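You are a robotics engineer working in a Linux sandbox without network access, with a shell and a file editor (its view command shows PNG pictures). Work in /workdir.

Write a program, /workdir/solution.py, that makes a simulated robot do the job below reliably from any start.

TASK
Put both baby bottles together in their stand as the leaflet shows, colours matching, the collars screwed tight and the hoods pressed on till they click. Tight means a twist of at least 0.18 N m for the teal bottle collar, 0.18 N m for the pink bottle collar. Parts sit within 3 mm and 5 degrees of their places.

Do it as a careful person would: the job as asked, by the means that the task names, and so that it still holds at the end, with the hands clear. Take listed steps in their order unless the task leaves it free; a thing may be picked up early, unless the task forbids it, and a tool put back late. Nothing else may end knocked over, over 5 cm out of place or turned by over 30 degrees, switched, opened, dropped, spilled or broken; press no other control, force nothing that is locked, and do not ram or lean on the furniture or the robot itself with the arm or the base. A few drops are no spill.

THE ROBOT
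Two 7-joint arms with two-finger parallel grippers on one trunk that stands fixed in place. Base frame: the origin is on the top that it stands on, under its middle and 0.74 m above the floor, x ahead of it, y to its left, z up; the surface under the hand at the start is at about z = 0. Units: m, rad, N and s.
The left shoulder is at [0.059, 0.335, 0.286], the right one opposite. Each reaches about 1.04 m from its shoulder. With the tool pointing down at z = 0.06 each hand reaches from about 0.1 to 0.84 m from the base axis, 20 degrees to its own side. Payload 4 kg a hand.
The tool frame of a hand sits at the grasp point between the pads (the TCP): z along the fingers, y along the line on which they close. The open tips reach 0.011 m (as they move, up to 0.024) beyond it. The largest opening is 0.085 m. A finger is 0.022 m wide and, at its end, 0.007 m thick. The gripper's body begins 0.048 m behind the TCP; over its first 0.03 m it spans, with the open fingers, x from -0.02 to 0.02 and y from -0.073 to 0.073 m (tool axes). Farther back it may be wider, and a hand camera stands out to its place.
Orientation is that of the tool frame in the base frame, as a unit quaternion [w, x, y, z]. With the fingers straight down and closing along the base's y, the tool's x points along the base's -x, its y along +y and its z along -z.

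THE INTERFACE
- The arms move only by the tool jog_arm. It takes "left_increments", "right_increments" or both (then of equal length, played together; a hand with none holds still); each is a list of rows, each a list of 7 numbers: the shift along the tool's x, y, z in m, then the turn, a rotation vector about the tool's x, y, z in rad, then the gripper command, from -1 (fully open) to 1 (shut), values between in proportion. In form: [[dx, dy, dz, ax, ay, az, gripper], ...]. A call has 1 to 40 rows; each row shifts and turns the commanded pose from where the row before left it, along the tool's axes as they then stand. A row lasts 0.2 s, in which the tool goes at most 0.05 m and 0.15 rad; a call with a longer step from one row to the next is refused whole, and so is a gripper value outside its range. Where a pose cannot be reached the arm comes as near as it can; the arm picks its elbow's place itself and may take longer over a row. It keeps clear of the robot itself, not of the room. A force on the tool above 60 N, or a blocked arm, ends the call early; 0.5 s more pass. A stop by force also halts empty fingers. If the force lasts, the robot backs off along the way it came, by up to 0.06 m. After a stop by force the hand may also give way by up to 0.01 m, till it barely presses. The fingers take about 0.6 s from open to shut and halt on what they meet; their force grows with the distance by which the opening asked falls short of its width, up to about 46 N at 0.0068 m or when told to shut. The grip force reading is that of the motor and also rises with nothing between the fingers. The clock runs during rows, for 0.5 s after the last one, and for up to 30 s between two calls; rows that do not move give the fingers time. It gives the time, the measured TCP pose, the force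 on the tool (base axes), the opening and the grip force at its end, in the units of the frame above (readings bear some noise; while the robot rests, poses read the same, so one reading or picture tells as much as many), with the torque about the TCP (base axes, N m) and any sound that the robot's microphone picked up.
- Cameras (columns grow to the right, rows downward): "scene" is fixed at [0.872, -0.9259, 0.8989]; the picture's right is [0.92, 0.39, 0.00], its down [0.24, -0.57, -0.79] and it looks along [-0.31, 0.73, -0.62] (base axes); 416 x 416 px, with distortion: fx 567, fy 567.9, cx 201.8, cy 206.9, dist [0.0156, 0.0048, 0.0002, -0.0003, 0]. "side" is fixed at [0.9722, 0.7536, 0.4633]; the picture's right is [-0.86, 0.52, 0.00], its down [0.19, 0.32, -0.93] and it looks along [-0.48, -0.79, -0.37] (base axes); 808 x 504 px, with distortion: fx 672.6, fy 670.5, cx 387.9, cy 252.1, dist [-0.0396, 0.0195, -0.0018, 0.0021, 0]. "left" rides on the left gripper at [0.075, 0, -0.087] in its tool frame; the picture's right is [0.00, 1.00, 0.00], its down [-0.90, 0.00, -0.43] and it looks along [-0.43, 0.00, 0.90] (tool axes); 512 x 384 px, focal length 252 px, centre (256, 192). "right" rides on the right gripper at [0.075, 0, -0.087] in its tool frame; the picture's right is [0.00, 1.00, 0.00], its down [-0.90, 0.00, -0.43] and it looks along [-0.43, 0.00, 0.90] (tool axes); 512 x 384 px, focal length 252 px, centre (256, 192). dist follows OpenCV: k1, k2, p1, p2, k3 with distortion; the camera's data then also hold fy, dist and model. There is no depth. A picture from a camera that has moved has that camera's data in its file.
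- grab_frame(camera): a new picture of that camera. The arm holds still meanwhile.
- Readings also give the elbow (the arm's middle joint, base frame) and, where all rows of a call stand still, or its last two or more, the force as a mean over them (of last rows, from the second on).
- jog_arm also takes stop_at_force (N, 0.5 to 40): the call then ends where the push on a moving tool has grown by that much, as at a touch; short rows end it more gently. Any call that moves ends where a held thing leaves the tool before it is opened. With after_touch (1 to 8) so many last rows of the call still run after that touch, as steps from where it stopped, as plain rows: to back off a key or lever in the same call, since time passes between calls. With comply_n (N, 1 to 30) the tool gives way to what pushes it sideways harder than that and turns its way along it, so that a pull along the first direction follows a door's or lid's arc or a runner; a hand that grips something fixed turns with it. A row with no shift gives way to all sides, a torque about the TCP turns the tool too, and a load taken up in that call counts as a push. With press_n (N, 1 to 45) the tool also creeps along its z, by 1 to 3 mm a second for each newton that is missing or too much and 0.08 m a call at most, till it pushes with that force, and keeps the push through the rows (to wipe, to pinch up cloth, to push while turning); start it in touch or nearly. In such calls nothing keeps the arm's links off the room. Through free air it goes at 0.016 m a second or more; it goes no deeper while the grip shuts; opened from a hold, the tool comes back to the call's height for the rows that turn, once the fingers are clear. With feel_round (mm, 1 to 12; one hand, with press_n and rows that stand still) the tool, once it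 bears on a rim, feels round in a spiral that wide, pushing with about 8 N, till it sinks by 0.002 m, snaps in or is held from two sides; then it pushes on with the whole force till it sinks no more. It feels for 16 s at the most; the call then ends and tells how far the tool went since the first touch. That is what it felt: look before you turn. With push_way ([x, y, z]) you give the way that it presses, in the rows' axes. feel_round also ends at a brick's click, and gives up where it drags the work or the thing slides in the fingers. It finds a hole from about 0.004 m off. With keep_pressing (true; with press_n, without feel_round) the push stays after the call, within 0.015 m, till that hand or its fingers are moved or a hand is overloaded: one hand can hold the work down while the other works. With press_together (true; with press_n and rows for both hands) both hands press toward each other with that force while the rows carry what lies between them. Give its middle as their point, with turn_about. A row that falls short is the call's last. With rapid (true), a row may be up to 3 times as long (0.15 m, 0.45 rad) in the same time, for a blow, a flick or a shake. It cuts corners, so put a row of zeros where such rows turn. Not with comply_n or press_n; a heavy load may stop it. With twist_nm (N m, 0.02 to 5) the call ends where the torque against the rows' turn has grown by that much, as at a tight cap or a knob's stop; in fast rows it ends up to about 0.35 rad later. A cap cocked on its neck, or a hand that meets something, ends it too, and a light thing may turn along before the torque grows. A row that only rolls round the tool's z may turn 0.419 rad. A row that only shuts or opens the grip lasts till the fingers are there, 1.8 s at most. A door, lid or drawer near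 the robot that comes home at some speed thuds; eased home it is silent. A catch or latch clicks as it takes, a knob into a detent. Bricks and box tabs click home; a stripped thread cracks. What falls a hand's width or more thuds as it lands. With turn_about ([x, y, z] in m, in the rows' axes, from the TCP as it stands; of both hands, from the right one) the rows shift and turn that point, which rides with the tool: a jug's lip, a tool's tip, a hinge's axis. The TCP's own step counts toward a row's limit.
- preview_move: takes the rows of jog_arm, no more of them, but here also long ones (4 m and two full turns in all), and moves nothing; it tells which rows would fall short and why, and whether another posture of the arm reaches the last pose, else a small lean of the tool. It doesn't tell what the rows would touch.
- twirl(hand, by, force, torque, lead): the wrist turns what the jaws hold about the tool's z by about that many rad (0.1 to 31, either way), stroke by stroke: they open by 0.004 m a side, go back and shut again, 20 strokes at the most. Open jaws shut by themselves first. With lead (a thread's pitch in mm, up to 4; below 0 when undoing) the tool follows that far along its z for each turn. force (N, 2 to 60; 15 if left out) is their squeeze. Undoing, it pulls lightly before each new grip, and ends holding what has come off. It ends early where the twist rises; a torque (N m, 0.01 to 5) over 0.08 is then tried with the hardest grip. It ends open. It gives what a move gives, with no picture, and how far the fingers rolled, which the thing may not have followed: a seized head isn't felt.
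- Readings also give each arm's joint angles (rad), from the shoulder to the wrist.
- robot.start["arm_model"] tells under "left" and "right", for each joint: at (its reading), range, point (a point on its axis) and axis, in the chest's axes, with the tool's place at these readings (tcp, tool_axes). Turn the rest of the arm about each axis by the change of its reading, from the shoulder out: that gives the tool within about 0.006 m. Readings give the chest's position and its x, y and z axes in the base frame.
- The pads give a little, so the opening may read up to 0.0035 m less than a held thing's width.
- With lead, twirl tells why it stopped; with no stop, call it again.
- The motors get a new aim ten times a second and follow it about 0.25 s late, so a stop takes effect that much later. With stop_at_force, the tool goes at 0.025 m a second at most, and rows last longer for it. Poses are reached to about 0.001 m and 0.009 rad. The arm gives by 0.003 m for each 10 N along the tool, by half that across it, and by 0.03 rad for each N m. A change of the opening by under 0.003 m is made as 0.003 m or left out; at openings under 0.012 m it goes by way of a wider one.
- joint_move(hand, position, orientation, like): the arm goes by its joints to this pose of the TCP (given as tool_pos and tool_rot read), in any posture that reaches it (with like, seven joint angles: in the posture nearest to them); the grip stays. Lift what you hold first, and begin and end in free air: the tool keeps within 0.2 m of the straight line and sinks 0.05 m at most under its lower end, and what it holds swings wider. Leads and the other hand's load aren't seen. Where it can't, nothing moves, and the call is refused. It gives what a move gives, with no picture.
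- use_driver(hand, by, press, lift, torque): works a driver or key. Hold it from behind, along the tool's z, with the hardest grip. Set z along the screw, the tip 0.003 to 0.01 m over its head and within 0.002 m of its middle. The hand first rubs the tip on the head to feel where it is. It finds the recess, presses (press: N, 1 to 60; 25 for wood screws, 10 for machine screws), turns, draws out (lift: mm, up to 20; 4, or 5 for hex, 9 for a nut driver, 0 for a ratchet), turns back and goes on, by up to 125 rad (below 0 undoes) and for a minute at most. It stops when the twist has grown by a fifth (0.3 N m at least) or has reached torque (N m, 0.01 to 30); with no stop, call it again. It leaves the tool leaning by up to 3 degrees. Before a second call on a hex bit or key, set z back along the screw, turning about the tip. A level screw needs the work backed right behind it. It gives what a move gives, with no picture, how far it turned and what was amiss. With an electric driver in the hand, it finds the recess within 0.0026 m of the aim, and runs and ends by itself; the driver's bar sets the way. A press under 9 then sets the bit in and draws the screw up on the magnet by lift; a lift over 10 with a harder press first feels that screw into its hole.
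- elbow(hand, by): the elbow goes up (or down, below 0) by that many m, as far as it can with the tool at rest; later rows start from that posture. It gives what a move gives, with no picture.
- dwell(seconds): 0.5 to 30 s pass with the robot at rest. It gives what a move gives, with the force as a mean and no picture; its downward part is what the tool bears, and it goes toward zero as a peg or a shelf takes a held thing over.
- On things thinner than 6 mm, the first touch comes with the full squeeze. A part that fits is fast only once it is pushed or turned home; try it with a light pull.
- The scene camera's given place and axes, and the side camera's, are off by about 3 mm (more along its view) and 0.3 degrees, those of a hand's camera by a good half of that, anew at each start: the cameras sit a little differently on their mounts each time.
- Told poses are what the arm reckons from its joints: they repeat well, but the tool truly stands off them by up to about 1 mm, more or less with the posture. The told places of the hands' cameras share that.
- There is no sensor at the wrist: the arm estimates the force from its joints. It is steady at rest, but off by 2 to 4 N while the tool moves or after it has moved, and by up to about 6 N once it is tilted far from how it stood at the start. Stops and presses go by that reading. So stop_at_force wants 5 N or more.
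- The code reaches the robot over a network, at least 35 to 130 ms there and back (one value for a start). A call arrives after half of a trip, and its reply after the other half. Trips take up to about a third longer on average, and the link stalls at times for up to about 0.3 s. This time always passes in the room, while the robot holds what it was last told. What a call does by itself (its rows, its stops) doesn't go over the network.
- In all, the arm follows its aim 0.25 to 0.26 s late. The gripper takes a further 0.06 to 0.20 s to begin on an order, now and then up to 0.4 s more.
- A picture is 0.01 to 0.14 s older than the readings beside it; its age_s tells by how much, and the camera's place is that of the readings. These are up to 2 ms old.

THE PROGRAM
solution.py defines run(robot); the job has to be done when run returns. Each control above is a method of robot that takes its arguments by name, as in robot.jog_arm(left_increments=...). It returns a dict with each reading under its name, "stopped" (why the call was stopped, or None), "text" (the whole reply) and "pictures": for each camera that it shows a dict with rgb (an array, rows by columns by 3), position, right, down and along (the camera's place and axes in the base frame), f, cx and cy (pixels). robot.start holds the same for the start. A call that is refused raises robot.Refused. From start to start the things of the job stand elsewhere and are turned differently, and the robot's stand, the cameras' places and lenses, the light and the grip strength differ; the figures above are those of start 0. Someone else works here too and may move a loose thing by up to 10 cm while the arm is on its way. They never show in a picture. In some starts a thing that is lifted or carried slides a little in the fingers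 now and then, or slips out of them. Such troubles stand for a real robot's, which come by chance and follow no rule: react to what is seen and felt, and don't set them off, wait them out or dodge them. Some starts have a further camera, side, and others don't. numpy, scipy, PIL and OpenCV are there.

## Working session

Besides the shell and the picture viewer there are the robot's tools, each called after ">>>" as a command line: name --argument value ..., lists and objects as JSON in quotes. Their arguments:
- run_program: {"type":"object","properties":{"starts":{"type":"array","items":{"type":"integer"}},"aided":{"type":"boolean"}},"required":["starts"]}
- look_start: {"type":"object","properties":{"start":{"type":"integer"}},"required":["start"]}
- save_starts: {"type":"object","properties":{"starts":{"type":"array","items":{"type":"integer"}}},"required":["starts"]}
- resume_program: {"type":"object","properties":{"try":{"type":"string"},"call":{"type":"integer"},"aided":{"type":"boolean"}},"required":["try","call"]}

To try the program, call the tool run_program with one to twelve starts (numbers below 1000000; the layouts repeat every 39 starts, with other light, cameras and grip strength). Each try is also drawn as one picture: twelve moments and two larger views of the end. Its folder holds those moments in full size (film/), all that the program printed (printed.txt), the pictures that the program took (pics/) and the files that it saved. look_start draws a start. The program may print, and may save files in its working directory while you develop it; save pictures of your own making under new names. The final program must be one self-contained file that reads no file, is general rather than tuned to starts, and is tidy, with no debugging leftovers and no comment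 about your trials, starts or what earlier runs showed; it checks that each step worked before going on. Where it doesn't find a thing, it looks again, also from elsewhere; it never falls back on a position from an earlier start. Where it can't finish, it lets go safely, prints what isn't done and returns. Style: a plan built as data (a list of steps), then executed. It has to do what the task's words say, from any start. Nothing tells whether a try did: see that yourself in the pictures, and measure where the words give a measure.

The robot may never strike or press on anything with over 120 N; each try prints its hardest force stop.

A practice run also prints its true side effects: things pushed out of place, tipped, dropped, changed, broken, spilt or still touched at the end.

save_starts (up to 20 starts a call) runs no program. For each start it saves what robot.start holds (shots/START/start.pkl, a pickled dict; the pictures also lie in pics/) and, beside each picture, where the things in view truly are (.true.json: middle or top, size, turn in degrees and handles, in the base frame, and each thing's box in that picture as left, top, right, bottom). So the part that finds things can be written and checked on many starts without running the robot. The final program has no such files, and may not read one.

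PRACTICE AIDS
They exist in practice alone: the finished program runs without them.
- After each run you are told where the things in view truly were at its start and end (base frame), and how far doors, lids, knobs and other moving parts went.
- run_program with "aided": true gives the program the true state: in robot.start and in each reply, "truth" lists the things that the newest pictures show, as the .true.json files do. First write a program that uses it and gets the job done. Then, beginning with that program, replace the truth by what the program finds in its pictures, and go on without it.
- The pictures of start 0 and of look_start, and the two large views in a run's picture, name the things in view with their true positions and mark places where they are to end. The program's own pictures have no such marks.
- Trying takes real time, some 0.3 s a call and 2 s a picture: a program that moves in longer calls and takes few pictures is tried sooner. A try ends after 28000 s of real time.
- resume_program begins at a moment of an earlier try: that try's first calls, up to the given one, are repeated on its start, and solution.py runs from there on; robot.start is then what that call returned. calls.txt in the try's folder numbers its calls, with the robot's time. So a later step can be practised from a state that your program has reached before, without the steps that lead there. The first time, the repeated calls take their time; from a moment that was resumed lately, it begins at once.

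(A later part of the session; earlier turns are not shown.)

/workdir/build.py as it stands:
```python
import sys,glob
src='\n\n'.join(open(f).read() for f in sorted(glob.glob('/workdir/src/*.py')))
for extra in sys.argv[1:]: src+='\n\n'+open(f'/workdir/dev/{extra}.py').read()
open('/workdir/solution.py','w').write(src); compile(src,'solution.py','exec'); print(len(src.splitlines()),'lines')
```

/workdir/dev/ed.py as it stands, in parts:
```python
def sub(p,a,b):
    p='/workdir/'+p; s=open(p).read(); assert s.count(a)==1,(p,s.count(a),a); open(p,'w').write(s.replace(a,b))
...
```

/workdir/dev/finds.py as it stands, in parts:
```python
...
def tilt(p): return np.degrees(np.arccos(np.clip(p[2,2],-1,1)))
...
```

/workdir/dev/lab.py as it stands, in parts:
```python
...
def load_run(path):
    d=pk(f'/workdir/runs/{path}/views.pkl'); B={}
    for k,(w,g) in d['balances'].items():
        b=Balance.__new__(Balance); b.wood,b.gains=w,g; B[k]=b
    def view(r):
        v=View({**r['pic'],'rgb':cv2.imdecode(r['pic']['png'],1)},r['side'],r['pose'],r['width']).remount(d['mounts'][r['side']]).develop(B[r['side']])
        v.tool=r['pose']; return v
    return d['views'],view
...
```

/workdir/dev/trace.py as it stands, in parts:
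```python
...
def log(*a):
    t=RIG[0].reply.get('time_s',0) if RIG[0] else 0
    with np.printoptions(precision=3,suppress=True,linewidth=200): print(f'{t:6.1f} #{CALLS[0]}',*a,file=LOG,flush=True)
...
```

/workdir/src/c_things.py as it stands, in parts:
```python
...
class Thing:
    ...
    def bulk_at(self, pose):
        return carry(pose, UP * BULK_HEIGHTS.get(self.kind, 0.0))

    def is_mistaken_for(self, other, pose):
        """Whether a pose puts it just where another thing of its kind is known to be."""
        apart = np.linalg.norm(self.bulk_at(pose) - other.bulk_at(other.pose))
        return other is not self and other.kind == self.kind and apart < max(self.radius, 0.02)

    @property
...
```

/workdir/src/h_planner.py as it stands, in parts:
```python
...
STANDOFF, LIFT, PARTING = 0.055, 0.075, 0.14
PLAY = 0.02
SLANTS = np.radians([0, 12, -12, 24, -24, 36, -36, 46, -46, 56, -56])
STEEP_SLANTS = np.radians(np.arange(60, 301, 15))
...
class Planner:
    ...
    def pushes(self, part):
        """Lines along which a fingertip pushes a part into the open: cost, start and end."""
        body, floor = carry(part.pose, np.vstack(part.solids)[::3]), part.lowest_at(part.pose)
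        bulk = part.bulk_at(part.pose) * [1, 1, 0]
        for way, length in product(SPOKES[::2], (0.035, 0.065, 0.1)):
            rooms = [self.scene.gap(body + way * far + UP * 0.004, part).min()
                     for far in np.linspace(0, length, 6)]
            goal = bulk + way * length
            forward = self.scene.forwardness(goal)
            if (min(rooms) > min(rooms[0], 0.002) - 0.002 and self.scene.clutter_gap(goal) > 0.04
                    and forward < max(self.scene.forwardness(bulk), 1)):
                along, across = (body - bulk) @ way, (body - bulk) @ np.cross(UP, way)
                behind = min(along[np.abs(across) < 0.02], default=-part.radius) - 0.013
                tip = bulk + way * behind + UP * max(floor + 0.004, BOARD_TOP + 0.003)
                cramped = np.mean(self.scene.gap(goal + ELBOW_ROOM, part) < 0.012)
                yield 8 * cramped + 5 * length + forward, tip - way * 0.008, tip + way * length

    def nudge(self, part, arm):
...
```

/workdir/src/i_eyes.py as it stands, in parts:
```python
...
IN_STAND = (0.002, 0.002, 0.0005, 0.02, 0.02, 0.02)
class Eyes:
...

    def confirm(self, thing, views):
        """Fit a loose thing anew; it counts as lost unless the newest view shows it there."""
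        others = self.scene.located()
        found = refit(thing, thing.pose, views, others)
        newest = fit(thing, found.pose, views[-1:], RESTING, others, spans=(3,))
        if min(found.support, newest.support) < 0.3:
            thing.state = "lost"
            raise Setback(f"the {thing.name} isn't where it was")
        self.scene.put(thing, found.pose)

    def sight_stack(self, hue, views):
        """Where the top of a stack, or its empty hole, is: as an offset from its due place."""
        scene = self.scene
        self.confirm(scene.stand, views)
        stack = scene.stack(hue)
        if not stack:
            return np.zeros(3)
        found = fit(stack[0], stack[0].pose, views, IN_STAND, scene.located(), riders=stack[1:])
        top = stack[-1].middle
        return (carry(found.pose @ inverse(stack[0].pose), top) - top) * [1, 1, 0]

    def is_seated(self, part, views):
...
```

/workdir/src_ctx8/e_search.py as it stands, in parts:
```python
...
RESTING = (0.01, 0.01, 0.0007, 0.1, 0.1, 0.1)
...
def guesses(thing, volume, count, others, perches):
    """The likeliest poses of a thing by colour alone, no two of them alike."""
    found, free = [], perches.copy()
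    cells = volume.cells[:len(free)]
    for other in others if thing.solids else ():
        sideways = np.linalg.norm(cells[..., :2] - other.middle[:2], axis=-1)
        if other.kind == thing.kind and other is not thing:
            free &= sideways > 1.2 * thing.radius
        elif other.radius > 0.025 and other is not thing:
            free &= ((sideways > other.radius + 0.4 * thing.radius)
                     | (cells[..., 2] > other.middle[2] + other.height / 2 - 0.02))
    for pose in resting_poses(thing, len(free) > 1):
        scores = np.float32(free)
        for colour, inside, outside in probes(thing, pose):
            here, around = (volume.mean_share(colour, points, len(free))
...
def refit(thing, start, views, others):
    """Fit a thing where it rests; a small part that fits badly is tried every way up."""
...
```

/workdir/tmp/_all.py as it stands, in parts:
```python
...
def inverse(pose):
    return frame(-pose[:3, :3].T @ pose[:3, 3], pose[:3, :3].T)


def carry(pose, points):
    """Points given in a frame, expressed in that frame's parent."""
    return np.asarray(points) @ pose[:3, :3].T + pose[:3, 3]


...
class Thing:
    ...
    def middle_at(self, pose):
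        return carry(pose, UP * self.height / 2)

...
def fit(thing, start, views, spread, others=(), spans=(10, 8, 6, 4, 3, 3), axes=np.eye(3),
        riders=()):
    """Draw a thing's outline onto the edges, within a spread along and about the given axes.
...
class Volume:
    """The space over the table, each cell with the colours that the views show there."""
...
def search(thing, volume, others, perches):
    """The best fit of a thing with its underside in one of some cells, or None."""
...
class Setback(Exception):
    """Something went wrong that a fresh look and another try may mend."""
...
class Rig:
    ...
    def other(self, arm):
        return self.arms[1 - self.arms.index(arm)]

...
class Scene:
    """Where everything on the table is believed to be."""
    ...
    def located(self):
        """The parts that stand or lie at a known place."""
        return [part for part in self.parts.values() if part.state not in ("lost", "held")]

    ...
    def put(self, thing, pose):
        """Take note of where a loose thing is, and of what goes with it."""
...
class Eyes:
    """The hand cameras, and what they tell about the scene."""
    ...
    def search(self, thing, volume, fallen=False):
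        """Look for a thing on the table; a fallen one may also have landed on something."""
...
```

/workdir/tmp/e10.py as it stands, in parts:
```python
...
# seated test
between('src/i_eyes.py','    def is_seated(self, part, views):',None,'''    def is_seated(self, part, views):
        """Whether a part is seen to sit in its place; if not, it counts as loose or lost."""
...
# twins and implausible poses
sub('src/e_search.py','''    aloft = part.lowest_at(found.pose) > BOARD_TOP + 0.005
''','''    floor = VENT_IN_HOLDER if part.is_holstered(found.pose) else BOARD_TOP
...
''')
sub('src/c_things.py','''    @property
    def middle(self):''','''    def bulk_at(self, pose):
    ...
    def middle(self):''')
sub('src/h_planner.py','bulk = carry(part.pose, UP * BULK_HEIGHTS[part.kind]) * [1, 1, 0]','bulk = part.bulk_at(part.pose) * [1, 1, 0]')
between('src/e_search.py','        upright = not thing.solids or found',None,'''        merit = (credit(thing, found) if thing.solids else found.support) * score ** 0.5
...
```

View /workdir/tmp/o.png

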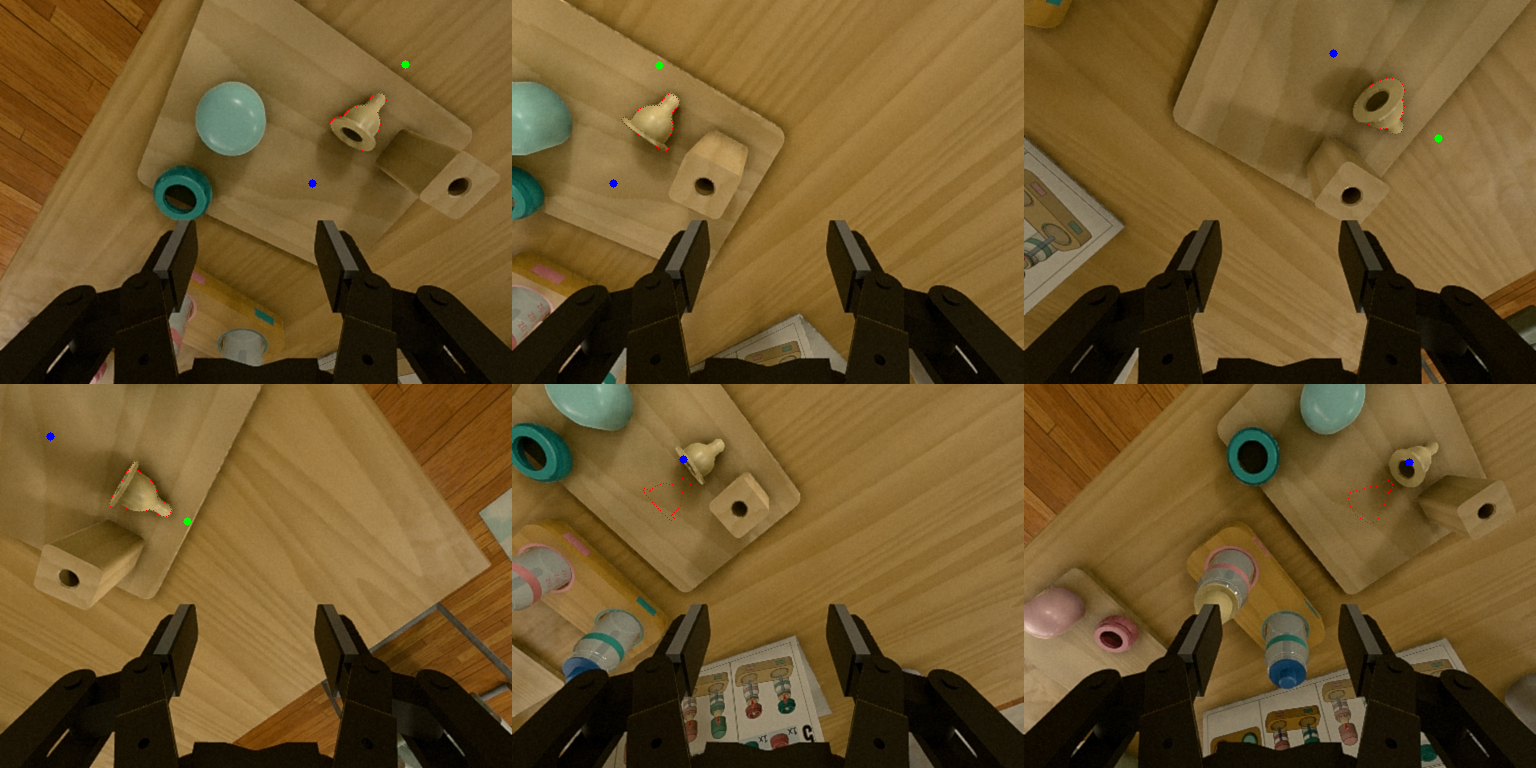

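```bash
cd /workdir; cp -r src src_ctx9; cat dev/ed.py; cat > tmp/e1.py <<'EOF'
from dev.ed import sub
sub('src/i_eyes.py','''    def confirm(self, thing, views):
        """Fit a loose thing anew; it counts as lost unless the newest view shows it there."""
        others = self.scene.located()
        found = refit(thing, thing.pose, views, others)
        newest = fit(thing, found.pose, views[-1:], RESTING, others, spans=(3,))
        if min(found.support, newest.support) < 0.3:
            thing.state = "lost"
            raise Setback(f"the {thing.name} isn't where it was")
        self.scene.put(thing, found.pose)

    def sight_stack(self, hue, views):
        """Where the top of a stack, or its empty hole, is: as an offset from its due place."""
        scene = self.scene
        self.confirm(scene.stand, views)
        stack = scene.stack(hue)
        if not stack:
            return np.zeros(3)
        found = fit(stack[0], stack[0].pose, views, IN_STAND, scene.located(), riders=stack[1:])
        top = stack[-1].middle
        return (carry(found.pose @ inverse(stack[0].pose), top) - top) * [1, 1, 0]
''','''    def confirm(self, thing, views, vouched=False):
        """Fit a loose thing anew; it is lost if not vouched for, nor shown in the newest view."""
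        others = self.scene.located()
        found = refit(thing, thing.pose, views, others)
        newest = fit(thing, found.pose, views[-1:], RESTING, others, spans=(3,))
        if min(found.support, newest.support) >= 0.3:
            self.scene.put(thing, found.pose)
        elif not vouched:
            thing.state = "lost"
            raise Setback(f"the {thing.name} isn't where it was")

    def sight_stack(self, hue, views):
        """Where the top of a stack, or its empty hole, is: as an offset from its due place."""
        scene, stack = self.scene, self.scene.stack(hue)

        def as_seen():
            return fit(stack[0], stack[0].pose, views, IN_STAND, scene.located(), riders=stack[1:])

        self.confirm(scene.stand, views, vouched=bool(stack) and as_seen().support > 0.55)
        if not stack:
            return np.zeros(3)
        top = stack[-1].middle
        return (carry(as_seen().pose @ inverse(stack[0].pose), top) - top) * [1, 1, 0]
''')
sub('src/c_things.py','''        """Whether a pose puts it just where another thing of its kind is known to be."""
        apart = np.linalg.norm(self.bulk_at(pose) - other.bulk_at(other.pose))
        return other is not self and other.kind == self.kind and apart < max(self.radius, 0.02)
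''','''        """Whether a pose puts it just where another thing that looks alike is known to be."""
        apart = np.linalg.norm(self.bulk_at(pose) - other.bulk_at(other.pose))
        return other is not self and other.colour == self.colour and apart < max(self.radius, 0.02)
''')
sub('src/e_search.py','if other.kind == thing.kind and other is not thing:','if other.colour == thing.colour and other is not thing:')
EOF
python3 -m tmp.e1; grep -n "confirm" dev/*.py | cut -c1-160; sed -n 1,200p dev/fuzz.py; cat tmp/c3.py | head -40
```

```text
def sub(p,a,b):
    p='/workdir/'+p; s=open(p).read(); assert s.count(a)==1,(p,s.count(a),a); open(p,'w').write(s.replace(a,b))
def between(p,a,b,new):
    p='/workdir/'+p; s=open(p).read(); i=s.index(a); j=s.index(b,i) if b else len(s); open(p,'w').write(s[:i]+new+s[j:])
dev/fake.py:74:    e.confirm=lambda t,v:None
dev/margins.py:8:        m=re.search(r'#(\d+)   confirm \w+ (\w+) \d err (\S+) (\S+) (\S+) tilt (\d+)/(\d+) \S+ (\S+)',l)
dev/margins.py:11:        m=re.search(r'#(\d+)   confirm stand \d err (\S+) (\S+) .* (\S+) (\S+)$',l)
dev/trace.py:70:wrap(Eyes,'confirm',after=lambda r,s,t,v:log('  confirm',t.name,len(v),err(t),sups(2)))
"""random landings, then the whole recovery in the kinematic fake; args are case numbers"""
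from dev.fall import *
import io,contextlib
def case(c):
    n=c%39; L=landing(n,1000+c)
    if not L: return
    r,w,t=L; sc=w.scene; t0=time.time(); step=Step('set_in',t.kind,t.hue,'set')
    w.eyes.find=lambda thing,spot:sc.put(thing,thing.pose)
    for name in('push_out','move_neighbour'):
        def f(*a,g=getattr(w,name),name=name): w.notes.append(name); return g(*a)
        setattr(w,name,f)
    out=io.StringIO()
    with contextlib.redirect_stdout(out): w.carry_out([step])
    msgs=[m[9:] for m in out.getvalue().splitlines()]
    if msgs or t.state!='set': print(c,t.name,'OK' if t.state=='set' else 'FAIL',t.middle.round(2) if t.state!='set' else '','%.0fs'%(time.time()-t0),[x for x in w.notes if '_' in x][:4],list(dict.fromkeys(msgs)),len(msgs),flush=True)
if __name__=='__main__':
    for c in [c for x in sys.argv[1:] for c in (range(*map(int,x.split(':'))) if ':' in x else [int(x)])]:
        try: case(c)
        except Exception: print(c,'CRASH',traceback.format_exc()[-500:],flush=True)
    print('end')
from dev.finds import *
import _all as A
mode=0
if mode>=1: COLOURS['honey']=Colour((-0.06,-0.022),(-0.25,-0.06),0.45,(0.009,0.035))
if mode>=2:
    COLOURS['honey']=Colour((-0.05,-0.02),(-0.27,-0.06),0.4,(0.009,0.035))
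    _rem=View.remoteness
    def rem(v,name):
        if name!='honey' or name in v.maps: return _rem(v,name)
        t,c,l=(v.maps[k] for k in('tint','cool','light')); w=(v.open>0)&(c<-.045)&(np.abs(t)<.06)&(l>.25)
        L=np.clip(l,.3,2); F=np.stack([L*0+1,L,1/L,c],-1); X,T=F[w][::7],t[w][::7]; wt=np.ones(len(T))
        for _ in range(4):
            x=np.linalg.lstsq(X*wt[:,None],T*wt,rcond=None)[0]; wt=1/(1+((T-X@x)/.008)**2)
        r=np.float32(t-F@x)
        if mode>=3:
            ww=np.float32(w&(np.abs(r)<.012)); r=r-cv2.blur(r*ww,(61,61))/(cv2.blur(ww,(61,61))+.05)
        v.maps['tint']=r; o=_rem(v,name); v.maps['tint']=t; return o
    View.remoteness=rem
FOUND=pk('data/found.pkl'); E=[]; bad=[]; G=[]
for s in all_surveys():
    V,T=survey(s); vol=Volume(V); sc=Scene()
    if s in FOUND: P=FOUND[s]['poses']; M=FOUND[s]['mounts']
    else:
        d=pk(f'runs/{all_surveys()[s]}/views.pkl'); P={k:p for k,(p,st) in d['views'][20 if d['views'][10]['things']['stand'][0] is not None and d['views'][10]['call']==17 and d['views'][11]['call']==18 else 10]['things'].items() if p is not None}; M=d['mounts']
    for t in [sc.leaflet,sc.stand,*sc.parts.values()]:
        if t.kind!='nipple' and t.name in P: sc.put(t,P[t.name])
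    vol.forget(sc.leaflet.gap(vol.cells)<.008); per=np.ones_like(vol.seen[:1],bool)
    N=[sc.parts['nipple',h] for h in HUES]
    for t in N:
        f=search(t,vol,sc.located(),per)
        if f: sc.put(t,f.pose)
    g=search(make_part('nipple','pink'),vol,sc.located(),per)
    if g: G.append((s,round(g.support,2)))
    for v in V: v.remount(M[v.side])
    for t in N:
        if t.pose is None: bad.append((s,'none')); continue
        f=rest(t,t.pose,V,sc.located()); e,x=match(T,t,f.pose); dt=tilt(f.pose)-x['tilt']
        if np.abs(e).max()>5 or abs(dt)>12: bad.append((s,e.round(0).tolist(),round(dt),round(f.support,2)))
        else: E.append([np.hypot(*e[:2]),abs(dt),f.support])
print('mode',mode,'xy/tilt/support pct',np.percentile(E,[2,50,90],axis=0).T.round(2).tolist(),'bad',bad,'ghosts',[(a,float(b)) for a,b in G if b>.5])
```

```bash
cd /workdir; cat > tmp/e2.py <<'EOF'
from dev.ed import sub
sub('src/h_planner.py','''        """Lines along which a fingertip pushes a part into the open: cost, start and end."""
''','''        """Lines along which a fingertip pushes a part towards the open: cost, start and end.

        A push is short, since a board may be dragged along, and shuns an end that is so low
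        that the fingertip would ride up on it.
        """
''')
sub('src/h_planner.py','''                yield 8 * cramped + 5 * length + forward, tip - way * 0.008, tip + way * length
''','''                low = body[along < behind + 0.021, 2].max(initial=0) < floor + 0.016
                yield (8 * cramped + 5 * length + forward + 2 * low,
                       tip - way * 0.008, tip + way * min(length, LONGEST_PUSH))
''')
sub('src/h_planner.py','''PLAY = 0.02
''','''PLAY, LONGEST_PUSH = 0.02, 0.045
''')
sub('dev/trace.py',"after=lambda r,s,t,v:log('  confirm'","after=lambda r,s,t,v,**k:log('  confirm'")
sub('dev/fake.py',"e.confirm=lambda t,v:None","e.confirm=lambda t,v,**k:None")
EOF
python3 -m tmp.e2; cat > tmp/v5081c.py <<'EOF'
from dev.finds import *
V,view=load_run('039_start5081')
G=[r for r in V if r['call']>624][:4]
s=Scene()
for t in [s.stand,s.leaflet,*s.parts.values()]: t.pose,t.state=G[0]['things'][t.name]
t=s.parts['collar','teal']; vs=[view(r) for r in G]; spot=t.middle
e=Eyes.__new__(Eyes); e.scene=s
vol=Volume(vs,spot[:2]-.22,spot[:2]+.22,.17)
print(e.search(t,vol,True),t.middle,tilt(t.pose),[x for x in G[-1]['truth'] if 'teal bottle collar' in x['name']])
f=refit(t,t.pose,vs,s.located()); print(f.support,t.middle_at(f.pose),tilt(f.pose))
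EOF
python3 -m tmp.v5081c; cat dev/two.sh; nproc; free -g
```

```text
True [ 0.463 -0.031  0.123] 12.121272285372624 [{'name': 'teal bottle collar', 'centre': [0.463, -0.029, 0.124], 'size': [0.055, 0.055, 0.021], 'yaw': 96.0, 'tilt': 13, 'foot_top_z': [0.106, 0.142]}]
0.8058297564107252 [ 0.463 -0.031  0.123] 12.215932401167779
#!/bin/bash
# two.sh module starts... : run on 2 CPUs
m=$1; shift; a=(); b=(); i=0
for s in "$@"; do if (( i++ % 2 )); then b+=($s); else a+=($s); fi; done
export OMP_NUM_THREADS=1 OPENBLAS_NUM_THREADS=1
timeout 560 python3 -m $m ${a[@]} > tmp/fa.txt 2>&1 & timeout 560 python3 -m $m ${b[@]} > tmp/fb.txt 2>&1; wait
cat tmp/fa.txt tmp/fb.txt | cut -c1-400 | head -${N:-60}
2
               total        used        free      shared  buff/cache   available
Mem:               3           0           3           0           0           3
Swap:              0           0           0
```

```bash
cd /workdir; awk 'length>100' src/*.py; N=70 dev/two.sh dev.fuzz 0:200 200:400
```

```text
24 teal nipple OK  25s ['push_out'] ['there was no room to grip the teal nipple'] 1
53 teal bottle OK  14s [] ['there is no way to hand the teal bottle over'] 2
57 teal nipple OK  4s ['push_out'] ['there was no room to grip the teal nipple'] 1
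61 teal vent OK  8s ['move_neighbour'] ['there was no room to grip the teal vent'] 1
100 teal vent OK  7s ['move_neighbour'] ['there was no room to grip the teal vent'] 1
110 pink nipple OK  18s ['push_out'] ['there was no room to grip the pink nipple'] 1
112 pink nipple OK  5s ['push_out'] ['there was no room to grip the pink nipple'] 1
258 teal nipple OK  16s ['push_out'] ['there was no room to grip the teal nipple'] 1
290 pink nipple OK  5s ['push_out'] ['there was no room to grip the pink nipple'] 1
301 pink nipple OK  7s ['push_out'] ['there was no room to grip the pink nipple'] 1
311 pink nipple OK  4s ['push_out'] ['there was no room to grip the pink nipple'] 1
```

```bash
cd /workdir
cat tmp/fa.txt tmp/fb.txt | cut -c1-200; N=70 dev/two.sh dev.fuzz 14 199 726 647 422 120:170 320:370
```

```text
24 teal nipple OK  25s ['push_out'] ['there was no room to grip the teal nipple'] 1
53 teal bottle OK  14s [] ['there is no way to hand the teal bottle over'] 2
57 teal nipple OK  4s ['push_out'] ['there was no room to grip the teal nipple'] 1
61 teal vent OK  8s ['move_neighbour'] ['there was no room to grip the teal vent'] 1
100 teal vent OK  7s ['move_neighbour'] ['there was no room to grip the teal vent'] 1
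110 pink nipple OK  18s ['push_out'] ['there was no room to grip the pink nipple'] 1
112 pink nipple OK  5s ['push_out'] ['there was no room to grip the pink nipple'] 1
258 teal nipple OK  16s ['push_out'] ['there was no room to grip the teal nipple'] 1
290 pink nipple OK  5s ['push_out'] ['there was no room to grip the pink nipple'] 1
301 pink nipple OK  7s ['push_out'] ['there was no room to grip the pink nipple'] 1
311 pink nipple OK  4s ['push_out'] ['there was no room to grip the pink nipple'] 1
726 teal collar OK  28s [] ['there is no way to hand the teal collar over'] 2
end
647 teal nipple OK  12s ['push_out', 'push_out'] ['there was no room to grip the teal nipple'] 2
139 teal nipple OK  7s ['push_out'] ['there was no room to grip the teal nipple'] 1
152 teal nipple OK  7s ['push_out'] ['there was no room to grip the teal nipple'] 1
166 pink nipple OK  7s ['push_out'] ['there was no room to grip the pink nipple'] 1
end
```

```bash
cd /workdir; dev/two.sh dev.fake 0 9 11 28 34 4; python3 build.py; python3 -c "import ast;ast.parse(open('solution.py').read())"; grep -c "" solution.py; grep -n "TRUTH\|pickle\|open(" solution.py; cp solution.py tmp/final_b.py; python3 -m pyflakes solution.py 2>&1 | head
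```

```text
0 t409 cpu16 bottle hz0.5 m0.19; vent hz0.7 m0.26; nipple hz0.8 m0.31; collar hz0.8 m0.24; hood hz0.7 m0.27
11 t415 cpu15 nipple hz0.5 m0.24; tnipple:l sl24 ln6 op20; collar hz0.5 m0.24; phood:l sl36 ln23 op20
34 t437 cpu15 pbottle:l sl90 ln4 op20; HANDOVER sl0 hz0.0 ln46/44; bottle hz0.7 m0.22; vent hz0.7 m0.22; nipple hz0.7 m0.22; collar hz0.7 m0.23; hood hz0.7 m0.24
9 t419 cpu15 pbottle:l sl90 ln2 op20; HANDOVER sl0 hz0.0 ln46/44
28 t394 cpu18 tbottle:r sl56 ln6 op20; bottle hz0.2 m0.15
4 t397 cpu15 pbottle:l sl56 ln5 op20; bottle hz0.2 m0.15
2288 lines
2288
python3.13: No module named pyflakes
```

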